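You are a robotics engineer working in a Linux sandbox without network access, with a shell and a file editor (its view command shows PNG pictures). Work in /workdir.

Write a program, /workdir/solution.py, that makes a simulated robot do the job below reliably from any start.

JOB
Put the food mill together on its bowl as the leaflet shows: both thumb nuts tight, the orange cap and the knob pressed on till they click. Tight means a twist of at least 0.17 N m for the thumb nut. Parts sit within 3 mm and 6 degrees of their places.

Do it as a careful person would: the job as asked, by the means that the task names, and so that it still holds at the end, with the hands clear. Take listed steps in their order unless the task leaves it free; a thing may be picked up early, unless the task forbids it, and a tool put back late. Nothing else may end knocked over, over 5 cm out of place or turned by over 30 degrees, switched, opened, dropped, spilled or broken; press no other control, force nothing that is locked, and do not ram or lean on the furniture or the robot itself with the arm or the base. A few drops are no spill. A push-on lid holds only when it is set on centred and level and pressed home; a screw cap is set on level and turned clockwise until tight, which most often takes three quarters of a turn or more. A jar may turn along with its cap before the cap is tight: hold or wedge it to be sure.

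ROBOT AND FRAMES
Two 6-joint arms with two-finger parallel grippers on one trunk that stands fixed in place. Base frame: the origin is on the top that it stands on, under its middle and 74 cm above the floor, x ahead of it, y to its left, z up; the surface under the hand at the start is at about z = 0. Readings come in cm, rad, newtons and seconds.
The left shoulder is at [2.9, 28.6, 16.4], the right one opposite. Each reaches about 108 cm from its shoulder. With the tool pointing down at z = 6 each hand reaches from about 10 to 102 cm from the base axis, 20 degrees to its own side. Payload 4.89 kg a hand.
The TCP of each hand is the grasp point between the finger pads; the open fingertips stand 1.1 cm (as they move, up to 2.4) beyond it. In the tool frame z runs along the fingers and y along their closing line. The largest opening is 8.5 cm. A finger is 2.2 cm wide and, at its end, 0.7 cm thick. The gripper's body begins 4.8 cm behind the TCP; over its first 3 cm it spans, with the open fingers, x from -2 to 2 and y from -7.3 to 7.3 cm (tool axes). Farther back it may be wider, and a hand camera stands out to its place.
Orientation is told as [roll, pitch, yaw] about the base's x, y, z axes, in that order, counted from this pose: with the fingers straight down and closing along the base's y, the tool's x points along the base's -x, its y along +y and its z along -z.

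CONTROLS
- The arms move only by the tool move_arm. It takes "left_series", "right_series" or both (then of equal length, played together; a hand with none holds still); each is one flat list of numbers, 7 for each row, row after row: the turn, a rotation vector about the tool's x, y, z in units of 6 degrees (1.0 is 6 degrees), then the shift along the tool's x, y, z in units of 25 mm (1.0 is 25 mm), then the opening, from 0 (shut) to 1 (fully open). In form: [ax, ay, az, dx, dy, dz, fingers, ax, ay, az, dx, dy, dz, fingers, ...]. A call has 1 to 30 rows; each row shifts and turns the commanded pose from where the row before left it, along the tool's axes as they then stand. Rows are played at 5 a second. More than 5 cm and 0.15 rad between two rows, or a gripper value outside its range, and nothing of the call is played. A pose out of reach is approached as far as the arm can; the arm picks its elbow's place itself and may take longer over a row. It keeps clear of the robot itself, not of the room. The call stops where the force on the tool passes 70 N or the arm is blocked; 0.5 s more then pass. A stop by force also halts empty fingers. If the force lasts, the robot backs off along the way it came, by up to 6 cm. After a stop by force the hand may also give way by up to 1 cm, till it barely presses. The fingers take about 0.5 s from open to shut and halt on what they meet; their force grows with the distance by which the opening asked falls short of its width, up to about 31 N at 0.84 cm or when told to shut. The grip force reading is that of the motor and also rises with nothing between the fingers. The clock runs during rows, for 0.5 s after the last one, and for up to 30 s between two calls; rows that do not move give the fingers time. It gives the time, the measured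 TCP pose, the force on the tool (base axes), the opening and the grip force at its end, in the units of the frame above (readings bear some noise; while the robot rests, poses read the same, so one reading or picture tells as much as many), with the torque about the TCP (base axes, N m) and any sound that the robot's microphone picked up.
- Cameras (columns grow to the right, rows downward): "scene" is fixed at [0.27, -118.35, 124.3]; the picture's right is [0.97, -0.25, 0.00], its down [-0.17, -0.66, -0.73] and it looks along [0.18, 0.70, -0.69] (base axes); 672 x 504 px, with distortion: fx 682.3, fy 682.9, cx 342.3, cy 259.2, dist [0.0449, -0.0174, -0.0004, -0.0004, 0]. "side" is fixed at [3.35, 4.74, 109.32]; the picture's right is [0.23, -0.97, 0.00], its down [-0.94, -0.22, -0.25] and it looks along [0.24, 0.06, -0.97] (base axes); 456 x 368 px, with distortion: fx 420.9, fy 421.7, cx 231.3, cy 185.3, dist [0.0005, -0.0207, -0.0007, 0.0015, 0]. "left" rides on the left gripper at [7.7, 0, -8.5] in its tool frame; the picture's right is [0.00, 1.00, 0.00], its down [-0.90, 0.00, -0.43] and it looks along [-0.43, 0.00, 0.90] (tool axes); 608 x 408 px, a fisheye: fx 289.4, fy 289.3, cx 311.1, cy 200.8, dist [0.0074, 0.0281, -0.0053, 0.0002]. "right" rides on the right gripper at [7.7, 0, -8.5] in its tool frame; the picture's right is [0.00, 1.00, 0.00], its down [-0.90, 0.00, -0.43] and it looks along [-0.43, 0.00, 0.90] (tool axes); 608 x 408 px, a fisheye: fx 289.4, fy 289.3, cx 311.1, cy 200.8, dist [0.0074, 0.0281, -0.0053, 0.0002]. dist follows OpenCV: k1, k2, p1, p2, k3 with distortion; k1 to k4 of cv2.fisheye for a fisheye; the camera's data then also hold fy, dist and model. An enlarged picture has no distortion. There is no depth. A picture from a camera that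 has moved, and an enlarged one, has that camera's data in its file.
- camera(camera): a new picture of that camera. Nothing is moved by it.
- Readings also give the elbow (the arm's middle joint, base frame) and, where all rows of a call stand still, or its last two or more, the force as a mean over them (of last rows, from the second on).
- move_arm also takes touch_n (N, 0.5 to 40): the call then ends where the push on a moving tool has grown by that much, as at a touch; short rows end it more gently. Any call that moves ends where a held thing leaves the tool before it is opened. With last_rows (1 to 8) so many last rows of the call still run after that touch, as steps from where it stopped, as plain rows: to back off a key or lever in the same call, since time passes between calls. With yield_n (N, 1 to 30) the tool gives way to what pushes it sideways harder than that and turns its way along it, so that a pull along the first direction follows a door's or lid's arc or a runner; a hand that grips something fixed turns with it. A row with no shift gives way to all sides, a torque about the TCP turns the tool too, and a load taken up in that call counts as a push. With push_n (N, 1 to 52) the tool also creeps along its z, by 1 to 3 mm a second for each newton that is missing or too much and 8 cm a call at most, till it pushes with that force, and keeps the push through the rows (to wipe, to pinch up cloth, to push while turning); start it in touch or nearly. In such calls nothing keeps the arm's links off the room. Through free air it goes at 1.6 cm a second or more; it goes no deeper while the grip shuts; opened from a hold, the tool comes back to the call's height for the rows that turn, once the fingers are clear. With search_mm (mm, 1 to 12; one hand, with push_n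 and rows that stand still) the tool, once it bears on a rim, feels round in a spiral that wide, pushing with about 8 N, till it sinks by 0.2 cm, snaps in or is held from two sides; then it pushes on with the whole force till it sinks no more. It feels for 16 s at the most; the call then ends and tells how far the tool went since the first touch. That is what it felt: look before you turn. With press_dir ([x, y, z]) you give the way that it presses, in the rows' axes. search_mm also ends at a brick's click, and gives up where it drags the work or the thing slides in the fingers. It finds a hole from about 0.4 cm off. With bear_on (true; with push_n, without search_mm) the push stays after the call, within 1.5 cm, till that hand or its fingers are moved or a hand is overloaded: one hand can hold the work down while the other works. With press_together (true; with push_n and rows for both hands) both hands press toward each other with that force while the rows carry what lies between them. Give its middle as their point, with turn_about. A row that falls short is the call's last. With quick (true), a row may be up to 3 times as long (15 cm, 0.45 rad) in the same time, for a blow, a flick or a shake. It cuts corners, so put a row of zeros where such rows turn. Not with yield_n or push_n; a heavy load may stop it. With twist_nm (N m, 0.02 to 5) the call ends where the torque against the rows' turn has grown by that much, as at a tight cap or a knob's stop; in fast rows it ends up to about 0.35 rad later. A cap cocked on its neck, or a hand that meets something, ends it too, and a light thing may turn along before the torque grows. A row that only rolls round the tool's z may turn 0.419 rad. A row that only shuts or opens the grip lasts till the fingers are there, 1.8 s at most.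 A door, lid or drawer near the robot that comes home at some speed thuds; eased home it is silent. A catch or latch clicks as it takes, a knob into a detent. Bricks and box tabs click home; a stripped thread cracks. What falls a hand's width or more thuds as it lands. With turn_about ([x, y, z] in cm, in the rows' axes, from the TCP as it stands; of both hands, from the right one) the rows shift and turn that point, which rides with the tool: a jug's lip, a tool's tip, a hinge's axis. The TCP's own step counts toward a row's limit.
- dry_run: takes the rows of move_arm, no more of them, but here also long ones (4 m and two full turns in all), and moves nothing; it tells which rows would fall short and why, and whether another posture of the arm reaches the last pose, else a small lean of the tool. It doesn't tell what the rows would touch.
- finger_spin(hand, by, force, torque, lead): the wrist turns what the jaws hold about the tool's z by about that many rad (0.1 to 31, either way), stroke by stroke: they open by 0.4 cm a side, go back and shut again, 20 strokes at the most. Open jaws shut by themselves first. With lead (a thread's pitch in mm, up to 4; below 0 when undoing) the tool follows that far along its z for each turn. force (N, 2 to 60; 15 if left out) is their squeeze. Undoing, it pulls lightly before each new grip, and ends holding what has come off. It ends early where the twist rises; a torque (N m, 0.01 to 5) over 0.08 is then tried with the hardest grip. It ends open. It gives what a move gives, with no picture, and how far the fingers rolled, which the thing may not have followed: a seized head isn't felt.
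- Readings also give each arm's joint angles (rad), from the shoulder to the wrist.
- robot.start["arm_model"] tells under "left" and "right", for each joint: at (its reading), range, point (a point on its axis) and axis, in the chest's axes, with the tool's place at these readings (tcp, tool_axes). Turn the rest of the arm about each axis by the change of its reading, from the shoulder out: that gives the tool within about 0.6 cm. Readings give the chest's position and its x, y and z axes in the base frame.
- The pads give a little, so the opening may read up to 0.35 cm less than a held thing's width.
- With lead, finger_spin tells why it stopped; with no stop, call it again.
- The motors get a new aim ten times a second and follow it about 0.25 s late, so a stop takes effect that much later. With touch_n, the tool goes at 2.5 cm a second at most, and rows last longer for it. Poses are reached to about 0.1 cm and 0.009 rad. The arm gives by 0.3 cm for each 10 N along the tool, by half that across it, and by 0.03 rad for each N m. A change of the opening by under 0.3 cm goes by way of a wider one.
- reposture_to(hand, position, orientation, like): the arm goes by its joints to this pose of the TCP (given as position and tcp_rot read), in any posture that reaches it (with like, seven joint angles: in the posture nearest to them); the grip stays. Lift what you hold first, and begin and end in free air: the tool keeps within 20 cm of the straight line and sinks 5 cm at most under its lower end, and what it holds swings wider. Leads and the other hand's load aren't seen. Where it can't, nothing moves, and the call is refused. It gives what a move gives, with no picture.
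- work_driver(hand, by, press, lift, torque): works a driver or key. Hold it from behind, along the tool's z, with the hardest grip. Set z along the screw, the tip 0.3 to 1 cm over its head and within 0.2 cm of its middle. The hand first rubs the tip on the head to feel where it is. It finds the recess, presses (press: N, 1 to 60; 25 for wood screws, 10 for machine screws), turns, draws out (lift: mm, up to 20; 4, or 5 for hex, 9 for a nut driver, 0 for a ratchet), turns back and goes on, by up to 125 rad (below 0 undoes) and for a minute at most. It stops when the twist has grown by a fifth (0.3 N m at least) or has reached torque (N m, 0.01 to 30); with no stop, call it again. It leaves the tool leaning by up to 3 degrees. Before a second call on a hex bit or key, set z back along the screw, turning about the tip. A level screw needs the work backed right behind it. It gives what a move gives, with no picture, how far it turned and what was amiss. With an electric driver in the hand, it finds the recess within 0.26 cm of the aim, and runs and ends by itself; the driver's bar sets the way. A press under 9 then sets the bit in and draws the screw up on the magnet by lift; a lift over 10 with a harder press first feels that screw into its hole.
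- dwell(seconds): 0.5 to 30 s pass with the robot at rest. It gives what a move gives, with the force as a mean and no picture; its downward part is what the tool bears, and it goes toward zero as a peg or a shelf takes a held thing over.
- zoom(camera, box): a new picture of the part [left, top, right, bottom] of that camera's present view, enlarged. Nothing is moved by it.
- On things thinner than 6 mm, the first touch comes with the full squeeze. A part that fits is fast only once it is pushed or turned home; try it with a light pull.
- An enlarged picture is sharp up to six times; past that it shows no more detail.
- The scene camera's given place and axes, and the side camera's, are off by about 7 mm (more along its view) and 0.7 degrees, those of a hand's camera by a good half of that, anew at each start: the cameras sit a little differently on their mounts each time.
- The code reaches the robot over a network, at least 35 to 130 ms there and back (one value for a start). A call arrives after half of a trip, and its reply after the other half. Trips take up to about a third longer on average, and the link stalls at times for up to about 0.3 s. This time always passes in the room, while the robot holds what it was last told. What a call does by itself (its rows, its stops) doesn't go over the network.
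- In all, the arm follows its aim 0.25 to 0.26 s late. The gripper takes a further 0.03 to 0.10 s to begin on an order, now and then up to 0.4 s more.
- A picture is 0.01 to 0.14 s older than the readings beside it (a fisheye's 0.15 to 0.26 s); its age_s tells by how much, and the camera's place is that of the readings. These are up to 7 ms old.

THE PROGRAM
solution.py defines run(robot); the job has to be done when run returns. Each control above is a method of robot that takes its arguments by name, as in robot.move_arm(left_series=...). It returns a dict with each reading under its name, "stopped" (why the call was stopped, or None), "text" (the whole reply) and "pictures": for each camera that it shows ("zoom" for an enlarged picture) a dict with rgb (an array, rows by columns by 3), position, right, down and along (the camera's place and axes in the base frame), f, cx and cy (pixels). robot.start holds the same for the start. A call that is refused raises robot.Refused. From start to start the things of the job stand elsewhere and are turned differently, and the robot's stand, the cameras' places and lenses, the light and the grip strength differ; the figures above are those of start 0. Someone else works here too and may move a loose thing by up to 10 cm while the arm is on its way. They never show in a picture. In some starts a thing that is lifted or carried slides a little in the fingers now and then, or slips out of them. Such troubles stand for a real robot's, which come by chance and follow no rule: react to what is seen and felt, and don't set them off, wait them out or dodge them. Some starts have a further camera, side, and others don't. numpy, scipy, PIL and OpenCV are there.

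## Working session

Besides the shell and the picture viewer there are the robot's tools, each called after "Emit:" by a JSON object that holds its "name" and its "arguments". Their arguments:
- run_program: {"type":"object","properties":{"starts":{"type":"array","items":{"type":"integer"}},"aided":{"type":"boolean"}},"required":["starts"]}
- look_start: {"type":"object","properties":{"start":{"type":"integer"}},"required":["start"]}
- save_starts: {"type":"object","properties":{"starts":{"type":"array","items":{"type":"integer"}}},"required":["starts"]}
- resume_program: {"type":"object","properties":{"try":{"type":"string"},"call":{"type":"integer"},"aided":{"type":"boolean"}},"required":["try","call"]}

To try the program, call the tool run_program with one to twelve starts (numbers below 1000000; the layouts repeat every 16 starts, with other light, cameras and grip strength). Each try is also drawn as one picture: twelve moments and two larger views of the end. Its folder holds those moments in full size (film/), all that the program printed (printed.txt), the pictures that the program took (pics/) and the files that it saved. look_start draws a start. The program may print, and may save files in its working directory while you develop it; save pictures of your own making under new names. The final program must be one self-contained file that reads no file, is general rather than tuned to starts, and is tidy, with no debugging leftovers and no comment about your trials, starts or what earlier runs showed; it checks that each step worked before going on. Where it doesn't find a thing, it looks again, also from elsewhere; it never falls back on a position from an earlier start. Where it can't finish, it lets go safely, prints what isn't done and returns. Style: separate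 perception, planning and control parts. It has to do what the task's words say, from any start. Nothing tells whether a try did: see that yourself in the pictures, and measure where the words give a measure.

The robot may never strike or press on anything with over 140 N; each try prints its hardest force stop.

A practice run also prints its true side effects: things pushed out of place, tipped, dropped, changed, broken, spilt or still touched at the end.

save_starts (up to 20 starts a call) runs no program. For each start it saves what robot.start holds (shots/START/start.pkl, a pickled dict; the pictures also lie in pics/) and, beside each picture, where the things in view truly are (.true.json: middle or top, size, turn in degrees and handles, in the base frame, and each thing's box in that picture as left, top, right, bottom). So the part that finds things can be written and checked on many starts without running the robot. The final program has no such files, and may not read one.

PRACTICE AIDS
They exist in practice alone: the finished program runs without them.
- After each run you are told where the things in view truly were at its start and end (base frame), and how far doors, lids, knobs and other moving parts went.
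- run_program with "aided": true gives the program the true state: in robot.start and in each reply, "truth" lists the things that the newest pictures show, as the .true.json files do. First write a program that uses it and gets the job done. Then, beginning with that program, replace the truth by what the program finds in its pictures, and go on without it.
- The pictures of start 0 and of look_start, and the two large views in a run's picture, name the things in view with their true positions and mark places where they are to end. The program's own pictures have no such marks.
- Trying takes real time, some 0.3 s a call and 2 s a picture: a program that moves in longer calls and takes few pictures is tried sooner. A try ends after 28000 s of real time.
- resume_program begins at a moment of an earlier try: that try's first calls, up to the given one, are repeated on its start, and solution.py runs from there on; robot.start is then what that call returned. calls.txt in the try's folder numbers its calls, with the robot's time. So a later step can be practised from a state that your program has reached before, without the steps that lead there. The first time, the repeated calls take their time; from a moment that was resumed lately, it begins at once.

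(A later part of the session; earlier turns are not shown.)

```bash
cd /workdir; cat src/s1_geom.py src/s1b_parts.py
```

```text
"""Assembles the food mill on its bowl, as the leaflet shows.

Lengths are in cm, angles in rad, and a pose is a 4 x 4 matrix in the base frame.
The file has five parts: geometry, perception, planning, control and the job.
"""
import copy
import itertools
import re
from contextlib import suppress
from dataclasses import dataclass, replace
from functools import cached_property, partial

import cv2
import numpy as np
from scipy.sparse.csgraph import dijkstra
from scipy.spatial import cKDTree
from scipy.spatial.transform import Rotation


class Trouble(Exception):
    """A step did not work out."""


# =============================================================================
# Geometry: poses, meshes and the parts of the mill
# =============================================================================

UP = np.array([0.0, 0.0, 1.0])
RANDOM = np.random.default_rng(0)


def pose(position=(0, 0, 0), rotation=None):
    matrix = np.eye(4)
    matrix[:3, 3] = position
    if rotation is not None:
        matrix[:3, :3] = rotation
    return matrix


def shift(x=0.0, y=0.0, z=0.0):
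    return pose((x, y, z))


def turn(x=0.0, y=0.0, z=0.0):
    """The pose that turns by the rotation vector (x, y, z)."""
    return pose(rotation=Rotation.from_rotvec([x, y, z]).as_matrix())


def inverse(frame):
    back = frame[:3, :3].T
    return pose(-back @ frame[:3, 3], back)


def apply(frame, points):
    return (frame[:3, :3] @ np.reshape(points, (-1, 3)).T + frame[:3, 3:]).T.reshape(np.shape(points))


def turn_vector(frame):
    return Rotation.from_matrix(frame[:3, :3]).as_rotvec()


def unit(vectors):
    return vectors / np.maximum(np.linalg.norm(vectors, axis=-1, keepdims=True), 1e-12)


def wrap(angle, period=2 * np.pi):
    return (angle + period / 2) % period - period / 2


def yaw_of(frame):
    return np.arctan2(frame[1, 0], frame[0, 0])


def lean_of(frame):
    return np.arccos(np.clip(frame[2, 2], -1, 1))


def upright(position, yaw=0.0):
    return shift(*position) @ turn(z=yaw)


def swung(frame, pivot, angle):
    """The pose after a turn about the upright axis through the pivot."""
    return upright(pivot, angle) @ shift(*-pivot) @ frame


def steps_between(start, goal, stride, swing):
    """Poses on the straight way to the goal, at most so far apart and turned by so much."""
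    step = inverse(start) @ goal
    move, spin = step[:3, 3], turn_vector(step)
    count = int(max(np.linalg.norm(move) / stride, np.linalg.norm(spin) / swing)) + 1
    return [start @ shift(*share * move) @ turn(*share * spin) for share in np.arange(1, count + 1) / count]


def lathe(profile, sides=48, x=0.0, phase=0.0):
    """Vertex grid of an (r, z) profile, listed anticlockwise, spun about an upright axis."""
    angle = phase + 2 * np.pi * np.arange(sides) / sides
    r, z = np.array(profile, float).T[:, :, None]
    return np.stack([x + r * np.cos(angle), r * np.sin(angle), z + 0 * angle], -1)


def rod(radius, foot, top, tip=0.0, **placing):
    """Vertex grid of a cylinder whose upper end may taper."""
    end = [(radius, top - 1.5 * tip), (radius - tip, top)] if tip else [(radius, top)]
    return lathe([(0, foot), (radius, foot), *end, (0, top)], **placing)


def ring(radius, z, **placing):
    return lathe([(radius, z)], **placing)[0]


def tube(inner, outer, foot, top, **placing):
    return lathe([(inner, foot), (outer, foot), (outer, top), (inner, top), (inner, foot)], **placing)


def fluted(grid, flutes, depth):
    angle = np.arctan2(grid[..., 1:2], grid[..., :1])
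    return grid * (1 - depth * np.sin(flutes * angle / 2) ** 2 * [1, 1, 0])


def block(xs, ys, zs):
    """Vertex grid of a box, given its three ranges."""
    grid = rod(np.sqrt(0.5), *zs, sides=4, phase=np.pi / 4)
    return grid * [np.ptp(xs), np.ptp(ys), 1] + [np.mean(xs), np.mean(ys), 0]


def screw_blade(radii, span, heights, thickness, steps=24):
    """Vertex grid of a blade that winds round the z axis."""
    sections = []
    for angle, z in zip(np.linspace(*span, steps + 1), np.linspace(*heights, steps + 1)):
        corners = [(radii[0], z - thickness), (radii[0], z), (radii[1], z), (radii[1], z - thickness)]
        sections.append([(r * np.cos(angle), r * np.sin(angle), h) for r, h in corners])
    grid = np.array(sections)
    first, last = (np.broadcast_to(grid[i].mean(0), (1, 4, 3)) for i in (0, -1))
    return np.concatenate([first, grid, last])


class Mesh:
    """Solids given as vertex grids, with the edges that can show in a picture.

    Marks are the rims of holes in a flat top face, given as closed lines.
    """

    def __init__(self, *grids, marks=()):
        triangles, edges, normals, sharp = [], [], [], []
        for grid in grids:
            beside = np.roll(grid, -1, 1)
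            a, b, c, d = grid[:-1], beside[:-1], beside[1:], grid[1:]
            face = unit(np.cross(c - a, d - b))
            triangles += [np.stack(t, -2).reshape(-1, 3, 3) for t in ((a, b, c), (a, c, d))]
            rings = len(face) if np.allclose(grid[0], grid[-1]) else len(face) - 1
            for start, end, axis, count in ((b, c, 1, len(face)), (c, d, 0, rings)):
                other = np.roll(face, -1, axis)
                convex = (np.cross(face, other) * (end - start)).sum(-1) > 0
                edges.append(np.stack([start, end], -2)[:count])
                normals.append(np.stack([face, other], -2)[:count])
                sharp.append((convex & ((face * other).sum(-1) < 0.55))[:count].ravel())
        for line in marks:
            edges.append(np.stack([line, np.roll(line, -1, 0)], 1))
            normals.append(np.broadcast_to(UP, edges[-1].shape))
            sharp.append(np.ones(len(line), bool))
        self.triangles = np.concatenate(triangles)
        self.edges = np.concatenate([e.reshape(-1, 2, 3) for e in edges])
        self.normals = np.concatenate([n.reshape(-1, 2, 3) for n in normals])
        self.sharp = np.concatenate(sharp)
        self.low, self.high = self.edges.min((0, 1)), self.edges.max((0, 1))
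        self.middle = (self.low + self.high) / 2
        self.radius = np.linalg.norm(self.edges - self.middle, axis=-1).max()

    @cached_property
    def cloud(self):
        """Points all over the surface, about 3 mm apart."""
        a, b, c = self.triangles.transpose(1, 0, 2)
        counts = np.ceil(20 * np.linalg.norm(np.cross(b - a, c - a), axis=1)).astype(int)
        corners = np.repeat(self.triangles, counts, axis=0)
        shares = np.random.default_rng(0).dirichlet([0.6] * 3, len(corners))
        points = np.einsum("nk,nkj->nj", shares, corners)
        return points[np.unique(np.round(points / 0.3), axis=0, return_index=True)[1]]

    @cached_property
    def landmarks(self):
        """Eighty surface points, as far from each other as they can be."""
        chosen, apart = [], np.full(len(self.cloud), np.inf)
        for _ in range(80):
            chosen.append(self.cloud[np.argmax(apart)])
            apart = np.minimum(apart, np.linalg.norm(self.cloud - chosen[-1], axis=1))
        return np.array(chosen)

    def contour(self, eye, spacing):
        """Edge numbers and places along them of evenly spread outline and crease points."""
        facing = np.einsum("ekj,ej->ek", self.normals, eye - self.edges.mean(1)) > 0
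        shown = np.flatnonzero((facing[:, 0] != facing[:, 1]) | (facing.all(1) & self.sharp))
        along = self.edges[shown, 1] - self.edges[shown, 0]
        length = np.linalg.norm(np.cross(along, unit(eye - self.edges[shown, 0])), axis=1)
        ends = np.cumsum(length)
        stations = np.arange(spacing / 2, ends[-1], spacing)
        index = np.searchsorted(ends, stations)
        return shown[index], 1 - (ends[index] - stations) / length[index]


@dataclass(eq=False)
class Part:
    """A kind of thing on the bench. Its origin is at the foot of its axis."""

    name: str
    mesh: Mesh
    tints: tuple
    period: float = 0.0  # the turn about its axis that leaves it unchanged; 0 if it is round
    width: float = 0.0  # between the fingers
    grip_height: float = 0.0
    grip_depths: tuple = ()  # how far the fingertips may reach past that height, best first
    travel: float = 0.0  # from first meeting the mill to its seat
    other_rests: tuple = ()  # how it can lie after a fall
    wobble: float = 0.01  # how far it may lean when it stands
    level: float = 0.2  # about how high above the bench it may stand

    @property
    def spread(self):
        """How uncertain its pose is before a fit: along x, y, z and about them."""
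        return np.array([0.5, 0.5, 0.3, self.wobble, self.wobble, 0.1 if self.period else 1e-4])


@dataclass(eq=False)
class Thing:
    """One thing on the bench, where it is believed to be and where it belongs."""

    part: Part
    host: object = None
    seat: np.ndarray = None  # its place in the host's frame
    guide: object = None  # what it has to be lined up with on the way there
    post: tuple = None  # where on the guide
    pose: np.ndarray = None
    score: float = 0.0  # how well that pose fitted the pictures, from 0 to 1
    fast: bool = False  # whether its thread has taken or it has clicked
    seated: bool = False  # whether it is done and checked

    @property
    def middle(self):
        return apply(self.pose, self.part.mesh.middle)

    @property
    def triangles(self):
        return apply(self.pose, self.part.mesh.triangles)

    @property
    def raised(self):
        """Whether it is well above the bench."""
        return apply(self.pose, self.part.mesh.landmarks)[:, 2].min() > 3.5

    def sits(self, above=0.3):
        """Whether it is in its place on the host, or at most that far above it."""
        miss = inverse(self.host.pose @ self.seat) @ self.pose
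        slack = 1.8 if self.fast else 1.0  # what is fast cannot be far off, so a miss is more likely misread
        return (np.hypot(*miss[:2, 3]) < 0.3 * slack and -0.35 * slack < miss[2, 3] < above
                and lean_of(miss) < (0.07 + 0.15 / self.part.mesh.radius) * slack)


def lying(height, angle=np.pi / 2):
    return shift(z=height) @ turn(y=angle)


def tray_mesh(length, width, *fittings):
    x, y = length / 2, width / 2
    corners = np.array([[1, 1, 0], [-1, 1, 0], [-1, -1, 0], [1, -1, 0]])
    profile = [(-x, 0), (0, 0), (0, 1.2), (-0.5, 1.2), (-0.6, TRAY_FLOOR), (-y, TRAY_FLOOR)]
    return Mesh(np.array([corners * [max(x + r, 0), max(y + r, 0), 0] + z * UP for r, z in profile]), *fittings)


STUD, CRANK_ARM, TRAY_FLOOR = 7.7, 4.6, 0.4
HANDLE = np.array([0, -11.3, 5.25])
HEX = {"sides": 6, "phase": np.pi / 6}

BOWL = Part("bowl", Mesh(lathe(
    [(0, 0), (4.9, 0), (6.03, 3.4), (6.06, 7), (5.7, 6.95), (5.7, 3.4), (5.1, 0.44), (0, 0.44)])), ("cream",))
HOPPER = Part("hopper", Mesh(
    lathe([(4.4, 0), (5.12, 0), (5.42, 1.82), (6.33, 1.82), (6.33, 2.2), (5.45, 2.2), (6.58, 7),
           (6.34, 7), (5, 0.4), (4.4, 0.4), (4.4, 0)]),
    block((6.42, 8.98), (-1.2, 1.2), (6.38, 6.98)), block((-8.98, -6.42), (-1.2, 1.2), (6.38, 6.98)),
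    rod(0.3, 6.9, 8.32, 0.1, sides=16, x=STUD), rod(0.3, 6.9, 8.32, 0.1, sides=16, x=-STUD),
    block((-1.07, 1.07), (-13.5, -6.2), (4.6, 5.9))),
    ("grey", "green"), 2 * np.pi, width=0.3, grip_height=7.0, grip_depths=(2.8,), travel=1.9)
SIEVE = Part("sieve disc", Mesh(rod(4.9, 0, 0.3), rod(0.6, 0.1, 2.5, 0.12, sides=24)),
             ("grey",), width=1.2, grip_height=1.7, grip_depths=(1.0, 0.5), travel=7.0, wobble=0.03)
PADDLE = Part("paddle", Mesh(
    screw_blade((0.9, 4.6), np.radians([60, 300]), (0.33, 2.17), 0.2), rod(1.1, 0, 2.65, sides=24),
    rod(0.495, 1, 6.92, sides=16), rod(0.46, 6.8, 8.34, **HEX), rod(0.32, 8.2, 9.35, 0.1, sides=16)),
    ("green",), 2 * np.pi, width=1.0, grip_height=5.4, grip_depths=(1.5, 0.8), travel=6.5, wobble=0.05,
    other_rests=tuple(lying(4.75, 2.08) @ turn(z=a) for a in np.radians([-90, 90, 135, 180, 225])))
SLEEVE = Part("sleeve", Mesh(tube(0.54, 0.88, 0, 3.5, sides=32)),
              ("black",), width=1.76, grip_height=2.3, grip_depths=(1.0, 0.5, 0.0), travel=6.7,
              other_rests=(lying(0.88),))
BRIDGE = Part("bridge bar", Mesh(
    block((-9.1, 9.1), (-1.2, 1.2), (0, 0.6)),
    marks=[ring(0.53, 0.6), ring(0.38, 0.6, x=STUD), ring(0.38, 0.6, x=-STUD)]),
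    ("grey",), np.pi, width=2.4, grip_height=0.3, grip_depths=(0.7, 0.1), travel=3.1, wobble=0.03, level=1.0)
NUT = Part("thumb nut", Mesh(fluted(tube(0.36, 1.24, 0.4, 1.6), 12, 0.08), tube(0.36, 0.7, 0, 0.42, sides=24)),
           ("green",), np.pi / 6, width=2.4, grip_height=1.1, grip_depths=(0.75, 0.45, 0.1), travel=0.8,
           other_rests=(lying(1.2), lying(1.6, np.pi)))
CRANK = Part("crank", Mesh(
    rod(1.1, 0, 1.43, sides=32), block((0.7, 5.7), (-0.78, 0.78), (0.72, 1.33)),
    rod(0.39, 1.2, 2.85, 0.1, sides=16, x=CRANK_ARM), marks=[ring(0.5, 1.43, **HEX)]),
    ("grey",), 2 * np.pi, width=2.2, grip_height=0.9, grip_depths=(0.65, 0.3), travel=2.5, wobble=0.12, level=0.5)
CAP = Part("orange cap", Mesh(lathe([(0, 0), (0.9, 0), (0.9, 1.45), (0.85, 1.56), (0.75, 1.6), (0, 1.6)], 32)),
           ("orange",), width=1.8, grip_height=1.1, grip_depths=(0.8, 0.45, 0.0), travel=1.0,
           other_rests=(lying(0.9), lying(1.6, np.pi)))
KNOB = Part("knob", Mesh(lathe([(0, 0), (1.22, 0), (1.24, 2.8), (1.1, 3.05), (0.7, 3.22), (0, 3.3)], 32)),
            ("green",), width=2.45, grip_height=1.9, grip_depths=(1.3, 0.5, 0.1), travel=1.5,
            other_rests=(lying(1.23),))
LARGE_TRAY = Part("large tray", tray_mesh(30, 22), ("blue",), np.pi, level=0.0)
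SMALL_TRAY = Part("small tray", tray_mesh(
    25, 22, block((7.25, 7.8), (0.4, 2.7), (0.4, 1.0)),
    *(block((x - 0.4, x + 0.4), (-4.8, -1.2), (0.4, 1.3)) for x in (-4.5, 4.5)),
    *(rod(radius, 0.4, top, 0.1, sides=12) + [x, y, 0]
      for x, y, radius, top in ((-5.5, 4.5, 0.5, 2.3), (2.5, 7, 0.45, 2.0), (3, 1.5, 0.3, 1.4)))),
    ("blue",), 2 * np.pi, level=0.0)
TRAYS = (LARGE_TRAY, SMALL_TRAY)
FASTENERS = (NUT, CAP, KNOB)


def mill_things():
    """The bowl and the parts that go on it, in the leaflet's order."""
    bowl = Thing(BOWL)
    hopper = Thing(HOPPER, bowl, shift(z=5.2), bowl, (0, 0, 7))
    sieve = Thing(SIEVE, hopper, shift(z=0.4), hopper, (0, 0, 0.4))
    paddle = Thing(PADDLE, sieve, shift(z=0.3), sieve, (0, 0, 2))
    sleeve = Thing(SLEEVE, paddle, shift(z=2.65), paddle, (0, 0, 8))
    bridge = Thing(BRIDGE, hopper, shift(z=7.0), paddle, (0, 0, 8))
    nuts = [Thing(NUT, hopper, shift(x, 0, 7.6), hopper, (x, 0, 8)) for x in (STUD, -STUD)]
    crank = Thing(CRANK, paddle, shift(z=6.92), paddle, (0, 0, 8))
    cap = Thing(CAP, crank, shift(z=1.43), paddle, (0, 0, 9))
    knob = Thing(KNOB, crank, shift(CRANK_ARM, 0, 1.33), crank, (CRANK_ARM, 0, 2.4))
    return [bowl, hopper, sieve, paddle, sleeve, bridge, *nuts, crank, cap, knob]
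```

```bash
cd /workdir; cat src/s2_see.py
```

```text
# =============================================================================
# Perception: cameras, contour fitting, calibration and search
# =============================================================================

CAMERA_MOUNT = shift(7.68, 0, -8.44) @ turn(y=-0.445) @ turn(z=np.pi / 2)
TONE_MIX = np.array([[0.3, 0.5, 0.2], [1, 0, -1], [-0.5, 1, -0.5]], np.float32)
WOOD_TONE = np.array([4.7, 0.51, 0.05])


class Optics:
    """What is learnt about a hand's camera: where it sits and how the bench's wood looks in it."""

    def __init__(self):
        self.mount, self.wood = CAMERA_MOUNT, WOOD_TONE

    def balance(self, views):
        tones = np.concatenate([view.tones[::4, ::4].reshape(-1, 3) for view in views])
        wooden = (np.abs(tones - WOOD_TONE) < [1, 0.25, 0.08]).all(1)
        if wooden.any():
            self.wood = np.median(tones[wooden], 0)


class View:
    """An enlarged (pinhole) picture with the pose of the tool that took it."""

    def __init__(self, picture, tool, optics, screen, arms):
        self.rgb = np.ascontiguousarray(picture["rgb"])
        self.f = picture["f"]
        self.centre = np.array([picture["cx"], picture["cy"]])
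        self.size = np.array(self.rgb.shape[1::-1])
        self.tool, self.optics = tool, optics
        self.screen = screen  # triangles of the hand and its load
        self.arms = arms  # balls that fill the rest of the robot

    @property
    def camera(self):
        return self.tool @ self.optics.mount

    @property
    def eye(self):
        return self.camera[:3, 3]

    def project(self, points):
        local = apply(inverse(self.camera), points)
        return self.f * local[..., :2] / np.maximum(local[..., 2:], 1e-3) + self.centre

    def rays(self, pixels):
        flat = (np.asarray(pixels, float) - self.centre) / self.f
        return np.concatenate([flat, np.ones_like(flat[..., :1])], -1) @ self.camera[:3, :3].T

    def on_level(self, pixels, height):
        rays = self.rays(pixels)
        return self.eye + rays * (height - self.eye[2]) / np.minimum(rays[..., 2:], -1e-6)

    def scale(self, point):
        """Pixels for each cm at that point."""
        return self.f / max(apply(inverse(self.camera), point)[2], 1.0)

    def contains(self, pixels, border=2):
        return ((pixels >= border) & (pixels < self.size - 1 - border)).all(-1)

    @property
    def coarse_pixels(self):
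        return np.stack(np.meshgrid(*(np.arange(2, size, 4) for size in self.size)), -1)

    def enlarged(self, coarse_mask):
        return cv2.resize(coarse_mask.astype(np.uint8), self.size.tolist(), interpolation=cv2.INTER_NEAREST) > 0

    def brush(self, width):
        """A square for cv2's filters that covers so many cm of the bench."""
        side = width * self.scale(self.on_level(self.size / 2, 2.0))
        return np.ones((2 * int(side / 2) + 1,) * 2, np.uint8)

    @cached_property
    def tones(self):
        """Log brightness, red against blue, and green against both: shadows touch only the first."""
        return cv2.transform(np.log(cv2.GaussianBlur(self.rgb.astype(np.float32), (0, 0), 1) + 8), TONE_MIX)

    @cached_property
    def tints(self):
        light, red, green = cv2.split(self.tones - self.optics.wood.astype(np.float32))
        yellow = green - 0.12 * red
        dark = cv2.morphologyEx(light, cv2.MORPH_BLACKHAT, self.brush(4.5)) > 0.45
        return {"wood": (np.abs(red) < 0.25) & (np.abs(yellow) < 0.035),
                "cream": (np.abs(red + 0.1) < 0.3) & (yellow > 0.035) & (yellow < 0.18) & (light > -0.8),
                "green": (yellow > 0.18) & (red < 0.3),
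                "orange": (red > 0.4) & (green < 0.3),
                "grey": (np.abs(red + 0.47) < 0.185) & (green < 0.03) & (light > -0.65),
                "blue": (red < -0.62) & (green < 0.05),
                "black": dark & (green < 0.1) & (red < 0.25)}

    def tinted(self, part):
        return np.any([self.tints[tint] for tint in part.tints], 0)

    def silhouette(self, triangles):
        a, b, c = apply(inverse(self.camera), triangles).transpose(1, 0, 2)
        shown = ((np.cross(b - a, c - a) * a).sum(1) < 0) & (np.min([a, b, c], 0)[:, 2] > 1)
        mask = np.zeros(self.size[::-1], np.uint8)
        for corners in np.round(8 * self.project(triangles[shown])).astype(np.int32):
            cv2.fillConvexPoly(mask, corners, 1, shift=3)
        return mask

    @cached_property
    def past_arms(self):
        """The pixels that no arm covers."""
        rays = unit(self.rays(self.coarse_pixels))
        towards = self.arms[:, :3] - self.eye
        sine = np.minimum((self.arms[:, 3] + 0.8) / np.linalg.norm(towards, axis=1), 1)
        return self.enlarged((rays @ unit(towards).T < np.sqrt(1 - sine ** 2)).all(-1))

    @cached_property
    def past_robot(self):
        return self.past_arms & (cv2.dilate(self.silhouette(self.screen), self.brush(0.8)) == 0)


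def sample(image, pixels, beyond=None):
    """The image's values at the pixels. Outside it they are `beyond`, or else those of its border."""
    flat = np.asarray(pixels, np.float32).reshape(-1, 2)
    rows = np.pad(flat, ((0, -len(flat) % 1024), (0, 0))).reshape(-1, 1024, 2)
    border = cv2.BORDER_REPLICATE if beyond is None else cv2.BORDER_CONSTANT
    values = cv2.remap(np.asarray(image, np.float32), rows, None, cv2.INTER_LINEAR, None, border, beyond or 0)
    return values.reshape(-1, *image.shape[2:])[:len(flat)].reshape(pixels.shape[:-1] + image.shape[2:])


def hidden(view, points, triangles, slack=0.015):
    """Which points lie behind one of the triangles (all in the base frame)."""
    corners = apply(inverse(view.camera), triangles)
    local = apply(inverse(view.camera), points)
    a, b, c = corners.transpose(1, 0, 2)
    normal = np.cross(b - a, c - a)
    reach = np.einsum("ij,ij->i", normal, a)
    front = reach < -1e-9
    a, b, c, normal, reach = a[front], b[front], c[front], normal[front], reach[front]
    rays = unit(local)
    inside = np.ones((len(points), len(a)), bool)
    for first, second in ((a, b), (b, c), (c, a)):
        inside &= rays @ unit(np.cross(second, first)).T > 2e-5
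    point, face = np.nonzero(inside)
    depth = reach[face] / np.einsum("ij,ij->i", rays[point], normal[face])
    behind = np.zeros(len(points), bool)
    behind[point[depth < np.linalg.norm(local[point], axis=1) - slack]] = True
    return behind


class Outline:
    """The contour points of a mesh that one view shows, in the mesh's own frame."""

    def __init__(self, mesh, frame, view, others=(), count=400):
        self.view = view
        eye = apply(inverse(frame), view.eye)
        spacing = max(3 / view.scale(apply(frame, mesh.middle)), 6 * np.ptp(mesh.edges) / count)
        edge, share = mesh.contour(eye, spacing)
        along = mesh.edges[edge, 1] - mesh.edges[edge, 0]
        points = mesh.edges[edge, 0] + share[:, None] * along
        world = apply(frame, points)
        sight = world.mean(0) - view.eye
        in_line = [other.triangles for other in others if np.linalg.norm(np.cross(other.middle - view.eye, unit(sight)))
                   < other.part.mesh.radius + mesh.radius]
        triangles = np.concatenate([apply(frame, mesh.triangles), view.screen, *in_line])
        pixels = view.project(world)
        shown = view.contains(pixels, 4) & (sample(view.past_arms, pixels) > 0.5) & ~hidden(view, world, triangles)
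        self.points, self.edge, self.share = points[shown], edge[shown], share[shown]
        ahead = view.project(apply(frame, self.points + 0.01 * unit(along[shown])))
        self.along = unit(ahead - self.pixels(frame))
        self.across = self.along[:, ::-1] * [1, -1]

    def pixels(self, frame):
        return self.view.project(apply(frame, self.points))

    def find_edges(self, frame, reach, weights, keep=4):
        """Looks across the contour for edges: their offsets in pixels and their strengths."""
        self.anchor = self.pixels(frame)
        offsets = np.arange(-reach - 2, reach + 3)
        pixels = (self.anchor[:, None, None] + offsets[:, None, None] * self.across[:, None, None]
                  + np.array([-2, 0, 2])[:, None] * self.along[:, None, None])
        profile = sample(self.view.tones, pixels).mean(2)
        slope = np.linalg.norm((profile[:, 2:] - profile[:, :-2]) * weights, axis=-1)
        left, middle, right = slope[:, :-2], slope[:, 1:-1], slope[:, 2:]
        peaks = np.where((middle >= left) & (middle > right), middle, 0)
        place = offsets[2:-2] + 0.5 * (left - right) / np.minimum(left - 2 * middle + right, -1e-9)
        best = np.argsort(-peaks, axis=1)[:, :keep]
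        strength = np.take_along_axis(peaks, best, 1)
        self.strength = strength ** 2 / (strength ** 2 + 0.07 ** 2)
        self.strength *= np.sqrt(strength / (strength.max(1, keepdims=True, initial=0) + 1e-9))
        self.found = np.where(strength > 0, np.take_along_axis(place, best, 1), 0)

    def offsets(self, frame):
        return ((self.pixels(frame) - self.anchor) * self.across).sum(1)

    def match(self, frame, width):
        """For each point, the miss to its likeliest edge and the weight that this deserves."""
        miss = self.found - self.offsets(frame)[:, None]
        weight = self.strength * np.exp(-0.5 * (miss / width) ** 2)
        best = weight.argmax(1)[:, None]
        return np.take_along_axis(miss, best, 1)[:, 0], np.take_along_axis(weight, best, 1)[:, 0]


def nudged(frame, step, basis):
    """The pose after a shift and a small turn, both given in the basis frame."""
    return basis @ shift(*step[:3]) @ turn(*step[3:6]) @ inverse(basis) @ frame


def track(part, placing, spread, views, reach, others=()):
    """Finds the parameters of `placing(parameters, view)` that lay the part's contours on edges.

    `spread` is their uncertainty about zero, `reach` is how far the edges are looked for,
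    and `others` are things that may hide some of it.
    Also returns, for each view, the share of the contour that was found.
    """
    spread = np.asarray(spread, float)
    step = np.zeros(len(spread))
    for span in (reach, reach / 2.5, 0.0):
        tracked = []
        for view in views:
            frame = placing(step, view)
            outline = Outline(part.mesh, frame, view, others)
            if len(outline.points) >= 8:
                window = max(5, int(span * view.scale(apply(frame, part.mesh.middle))))
                outline.find_edges(frame, window, (0.6, 2, 3) if part.tints[0] in ("green", "orange") else (1, 2, 2))
                slope = [outline.offsets(placing(step + probe, view)) / 1e-4 for probe in 1e-4 * np.eye(len(step))]
                tracked.append((outline, window, np.transpose(slope)))
        for narrowing in (0.7, 0.7, 0.5, 0.5, 0.35, 0.35, 0.3, 0.3):
            normal, pull = np.diag(spread ** -2.0), -step / spread ** 2
            for outline, window, slope in tracked:
                miss, weight = outline.match(placing(step, outline.view), narrowing * window)
                weight = weight * 25 / len(miss)
                normal += slope.T @ (slope * weight[:, None])
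                pull += slope.T @ (weight * miss)
            step = step + np.linalg.solve(normal, pull)
    shares = {o.view: o.match(placing(step, o.view), 2.0)[1].mean() for o, _, _ in tracked}
    return step, np.array([shares.get(view, 0.0) for view in views])


def fit_pose(part, guess, views, spread, reach=0.4, others=(), basis=None):
    """The part's pose in the views, and the share of its contour that each of them shows.

    The spread is along and about the axes of the basis, or else the base's, at the part's middle.
    """
    if basis is None:
        basis = pose(apply(guess, part.mesh.middle))
    step, shares = track(part, lambda step, _: nudged(guess, step, basis), spread, views, reach, others)
    return nudged(guess, step, basis), shares


def fit_best(part, guesses, views, spread, enough=0.7, **options):
    """The best of the fits from several guesses, the likeliest first, and its mean share."""
    best = None, -1.0
    for guess in guesses:
        frame, shares = fit_pose(part, guess, views, spread, **options)
        if shares.mean() > best[1] + 0.03:
            best = frame, shares.mean()
        if best[1] > enough:
            break
    return best


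def fit_mount(bowl, views):
    """Where the camera sits on the hand, where the bowl stands, and the share of its contour found."""
    def mount_at(step):
        return CAMERA_MOUNT @ shift(*step[:3]) @ turn(*step[3:6])

    best = None, None, -1.0
    for first in np.array([(0, 0, 0), *np.diag([0.5, 0.5, 0.7])[::-1], *np.diag([-0.5, -0.5, -0.7])[::-1]]):
        offset = np.pad(first, (0, 3))

        def placing(step, view):
            camera = view.tool @ mount_at(offset + step[:6])
            return view.camera @ inverse(camera) @ shift(*step[6:]) @ bowl

        step, shares = track(BOWL, placing, [0.4, 0.4, 0.4, 0.01, 0.01, 0.01, 1, 1, 0.02], views, reach=1.0)
        if shares.mean() > best[2]:
            best = mount_at(offset + step[:6]), shift(*step[6:]) @ bowl, shares.mean()
        if best[2] > 0.7:
            break
    return best


class Search:
    """Finds parts by their colour and shape in those pixels of the views that nothing else explains."""

    UNKNOWN = 0.35  # the worth of a pixel that cannot be seen
    LEAST_SCORE = 0.45

    def __init__(self, views, room, known=(), floor=0.0):
        self.views, self.known, self.floor = views, [], floor
        self.open = {view: view.past_robot & room.bench_in(view) for view in views}
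        for thing in known:
            self.explain(thing)

    def explain(self, thing):
        self.known.append(thing)
        for view in self.views if thing.part not in TRAYS else ():
            covered = cv2.dilate(view.silhouette(thing.triangles), view.brush(0.8)) > 0
            self.open[view] &= ~(covered & view.tinted(thing.part))

    def seeds(self, part):
        """The middles of those patches of the part's colour that are large enough."""
        patches = []
        for view in self.views:
            mask = (view.tints[part.tints[0]] & self.open[view]).astype(np.uint8)
            mask = cv2.morphologyEx(mask, cv2.MORPH_OPEN, view.brush(0.45))
            _, _, stats, middles = cv2.connectedComponentsWithStats(mask)
            for count, point in zip(stats[1:, 4], view.on_level(middles[1:], part.mesh.cloud[:, 2].mean() + self.floor + part.level)):
                share = count / view.scale(point) ** 2 / part.mesh.radius ** 2
                if share > 0.12:
                    patches.append((abs(np.log(share / 1.5)), point))
        seeds = []
        for _, point in sorted(patches, key=lambda patch: patch[0]):
            if all(np.linalg.norm(point - seed) > 0.6 * part.mesh.radius for seed in seeds):
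                seeds.append(point)
        return seeds[:20]

    def align(self, part, rest, seed, evidence):
        """Poses near the seed that lie in that way and cover the most of the part's colour.

        There is one for each quarter turn, since a part can look much the same turned round.
        """
        x, y, z = apply(rest, part.mesh.landmarks).T
        step = part.mesh.radius / 7

        def best(place, offsets, yaws):
            trials = np.array(list(itertools.product(place[0] + offsets, place[1] + offsets, [part.level], yaws)))
            cos, sin = np.cos(trials[:, 3:]), np.sin(trials[:, 3:])
            points = np.stack([cos * x - sin * y, sin * x + cos * y, z + 0 * cos], -1) + trials[:, None, :3]
            worth = sum(sample(image, view.project(points), self.UNKNOWN).mean(1) for view, image in evidence)
            return trials[np.argmax(worth)]

        period = 2 * np.pi if np.sin(lean_of(rest)) > 0.3 else part.period * (part.period > 1)
        frames = []
        for yaws in np.array_split(np.arange(0, period + 0.01, 0.08), max(round(2 * period / np.pi), 1)):
            start = seed - apply(turn(z=yaws.mean()) @ rest, part.mesh.cloud.mean(0))
            place = best(start, np.arange(-5, 6) * step, yaws[::2])
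            for fineness in (0.6, 0.3, 0.15):
                place = best(place, np.arange(-2, 3) * fineness * step, yaws)
            frames.append(upright(place[:3], place[3]) @ rest)
        return frames

    def polish(self, part, frame, rest, views):
        """The pose that fits the contours while the part stays on the bench, and its score."""
        reach = 0.3 + part.mesh.radius / 12
        frame, shares = fit_pose(part, frame, views, part.spread, reach, self.known)
        level = frame[2, 3] - rest[2, 3]
        if not -0.15 < level < 0.6 + part.level:
            frame = shift(z=np.clip(level, 0, 0.3 + part.level) - level) @ frame
            frame, shares = fit_pose(part, frame, views, part.spread * [1, 1, 0.01, 1, 1, 1], reach, self.known)
        share = np.average(shares, weights=shares + 1e-9)
        if part is HOPPER:
            handle = apply(frame, HANDLE)
            share *= 0.6 + 0.4 * max(sample(view.tints["green"], view.project(handle), 0) for view in views)
        likelihood = 1.0 if lean_of(rest) < 0.1 else 0.85
        return likelihood * share * np.sqrt(max(self.agreement(part, frame, views), 0)), frame

    def agreement(self, part, frame, views):
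        """How much more of the part's colour is inside its silhouettes than round them."""
        counts = np.zeros((2, 2))
        for view in views:
            inside = view.silhouette(apply(frame, part.mesh.triangles))
            around = cv2.dilate(inside, view.brush(1.0 + 0.1 * part.mesh.radius)) - inside
            tinted = view.tinted(part)
            for count, area in zip(counts, (inside, around)):
                area = (area > 0) & self.open[view]
                count += np.array([tinted[area].sum(), area.sum()]) / view.scale(frame[:3, 3]) ** 2
        inside, around = counts[:, 0] / (counts[:, 1] + 0.1 * part.mesh.radius ** 2)
        return inside - around

    def showing(self, point, radius):
        """Up to four views that show the most of what is round the point."""
        probes = point + radius * np.concatenate([ring(0.7, 0, sides=8), [[0, 0, 0]]])
        shares = [sample(self.open[view], view.project(probes), 0).mean() for view in self.views]
        ranks = np.argsort([-share * view.scale(point) for share, view in zip(shares, self.views)])
        return [self.views[rank] for rank in ranks[:4] if shares[rank] > 0.25]

    def candidates(self, part, near):
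        """Scored poses of the part, best first. Other ways to lie are tried if it is not found standing."""
        seeds = [seed for seed in self.seeds(part) if near is None or np.linalg.norm((seed - near)[:2]) < 15]
        images = {view: cv2.blur(np.where(self.open[view], view.tinted(part), self.UNKNOWN).astype(np.float32),
                                 view.brush(0.1 * part.mesh.radius).shape) for view in self.views}
        found = []
        for seed in seeds:
            views = self.showing(seed, part.mesh.radius)
            here = [(0.0, None)]
            for rest in (np.eye(4), *part.other_rests) if views else ():
                rest = shift(z=self.floor) @ rest
                frames = self.align(part, rest, seed, [(view, images[view]) for view in views])
                rough = [self.agreement(part, frame, views) for frame in frames]
                here += [self.polish(part, frame, rest, views) for frame, agreement in zip(frames, rough)
                         if agreement > max(0.25, 0.75 * max(rough))]
                if not 0 < max(score for score, _ in here) < 0.6:
                    break
            found.append(max(here, key=lambda entry: entry[0]))
        return sorted((entry for entry in found if entry[0] > self.LEAST_SCORE), key=lambda entry: -entry[0])

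    def find(self, things, near=None):
        """Gives each thing its likeliest pose, or None. Things that look alike share out the patches."""
        def looks(thing):
            return thing.part in TRAYS, -round(thing.part.mesh.radius / 1.3 - 0.4), thing.part.tints

        for _, alike in itertools.groupby(sorted(things, key=looks), looks):
            alike = list(alike)
            options = {part: self.candidates(part, near)[:4] + [(0.0, None)] for part in {t.part for t in alike}}

            def worth(choice):
                places = [frame[:2, 3] for _, frame in choice if frame is not None]
                apart = all(np.linalg.norm(a - b) > 1.8 for a, b in itertools.combinations(places, 2))
                return apart * sum(score for score, _ in choice)

            for thing, (score, frame) in zip(alike, max(itertools.product(*(options[t.part] for t in alike)), key=worth)):
                thing.pose, thing.score = frame, score
                if frame is not None:
                    self.explain(thing)


class Room:
    """The fixed surroundings. Until they are measured, they are taken to be close."""

    SILL_DEPTH, SILL_HEIGHTS = 22.5, (35.0, 39.0)
    LEAFLET_SIZE, LEAFLET_LEAN = (42.0, 32.7), 0.625

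    def __init__(self):
        self.back, self.left, self.right = 62.0, 62.0, -60.0
        self.clutter = 10.0  # how high things that are not yet found may stand
        self.leaflet = None  # the middle of its foot edge, with x pointing to the wall

    def measure(self, views):
        """Finds the walls and the leaflet from where the bench's wood ends."""
        xs, ys = np.arange(0, 100, 0.5), np.arange(-60, 100, 0.5)
        cells = np.stack([*np.meshgrid(xs, ys), np.zeros((len(ys), len(xs)))], -1)
        wood = np.zeros(cells.shape[:2], np.uint8)
        for view in views:
            wooden = view.tints["wood"] & (view.tones[..., 0] > view.optics.wood[0] - 1.3)
            seen = sample(wooden & view.past_robot, view.project(cells), 0) > 0.5
            wood |= cv2.morphologyEx(seen.astype(np.uint8), cv2.MORPH_OPEN, np.ones((3, 3)))
        if wood.mean() < 0.1:
            raise Trouble("the bench is not in view")
        self.back = xs[wood.sum(0) > 16].max()
        self.left = ys[wood.sum(1) > 12].max()
        half = self.LEAFLET_SIZE[0] / 2
        front, sides = np.linspace(-half, half, 40), np.linspace(0, 10, 15)
        edge = np.array([(0, y, -1, 0) for y in front] + [(x, s * half, 0, s) for x in sides for s in (-1, 1)])
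        trials = np.array(list(itertools.product(np.arange(self.back - 28, self.back - 14, 0.5),
                                                 np.arange(-25, 35, 0.5), np.radians(np.arange(-6, 7)))))
        score = 0
        for outward, worth in ((0.6, 1), (1.8, 0.5), (-0.6, -2), (-3, -2)):
            points = (edge[:, :2] + outward * edge[:, 2:]) @ [1, 1j] * np.exp(1j * trials[:, 2:])
            points += trials[:, :1] + 1j * trials[:, 1:2]
            score += worth * sample(wood, 2 * np.stack([points.real - xs[0], points.imag - ys[0]], -1)).mean(1)
        x, y, yaw = trials[np.argmax(score)]
        self.leaflet = upright((x, y, 0), yaw)

    def bench_in(self, view):
        """The pixels whose rays reach the free part of the bench."""
        pixels = view.coarse_pixels
        x, y, _ = np.moveaxis(view.on_level(pixels, 0), -1, 0)
        free = (x > 0) & (x < self.back - 0.5) & (y < self.left - 0.5) & (y > -62) & ((x > 9) | (np.abs(y) > 6.5))
        face = inverse(self.leaflet @ turn(y=self.LEAFLET_LEAN))
        eye, rays = apply(face, view.eye), view.rays(pixels) @ face[:3, :3].T
        hit = eye - rays * eye[0] / np.maximum(rays[..., :1], 1e-6)
        free &= (np.abs(hit[..., 1]) > self.LEAFLET_SIZE[0] / 2 + 1.5) | (hit[..., 2] < -0.7)
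        return view.enlarged(free)

    def boxes(self):
        """Frames with the lower and upper corners of the solid boxes in them."""
        far, base = 300, np.eye(4)
        boxes = [(base, (-far, -far, -far), (far, far, self.clutter)),
                 (base, (self.back - 0.5, -far, 0), (far, far, far)),
                 (base, (-far, self.left - 1, 0), (far, far, far)),
                 (base, (-far, -far, 0), (far, self.right, 9)),
                 (base, (self.back - self.SILL_DEPTH, -far, self.SILL_HEIGHTS[0]), (far, far, self.SILL_HEIGHTS[1])),
                 (base, (-far, -6, 0), (9, 6, 11)), (base, (-far, -4, 0), (3, 4, far))]
        width, length = self.LEAFLET_SIZE
        if self.leaflet is None:
            foot, width = shift(x=self.back - self.SILL_DEPTH), far
        else:
            foot = self.leaflet
        face = foot @ turn(y=self.LEAFLET_LEAN)
        return boxes + [(face, (-0.3, -width / 2 - 0.5, 0), (20, width / 2 + 0.5, length + 0.5))]
```

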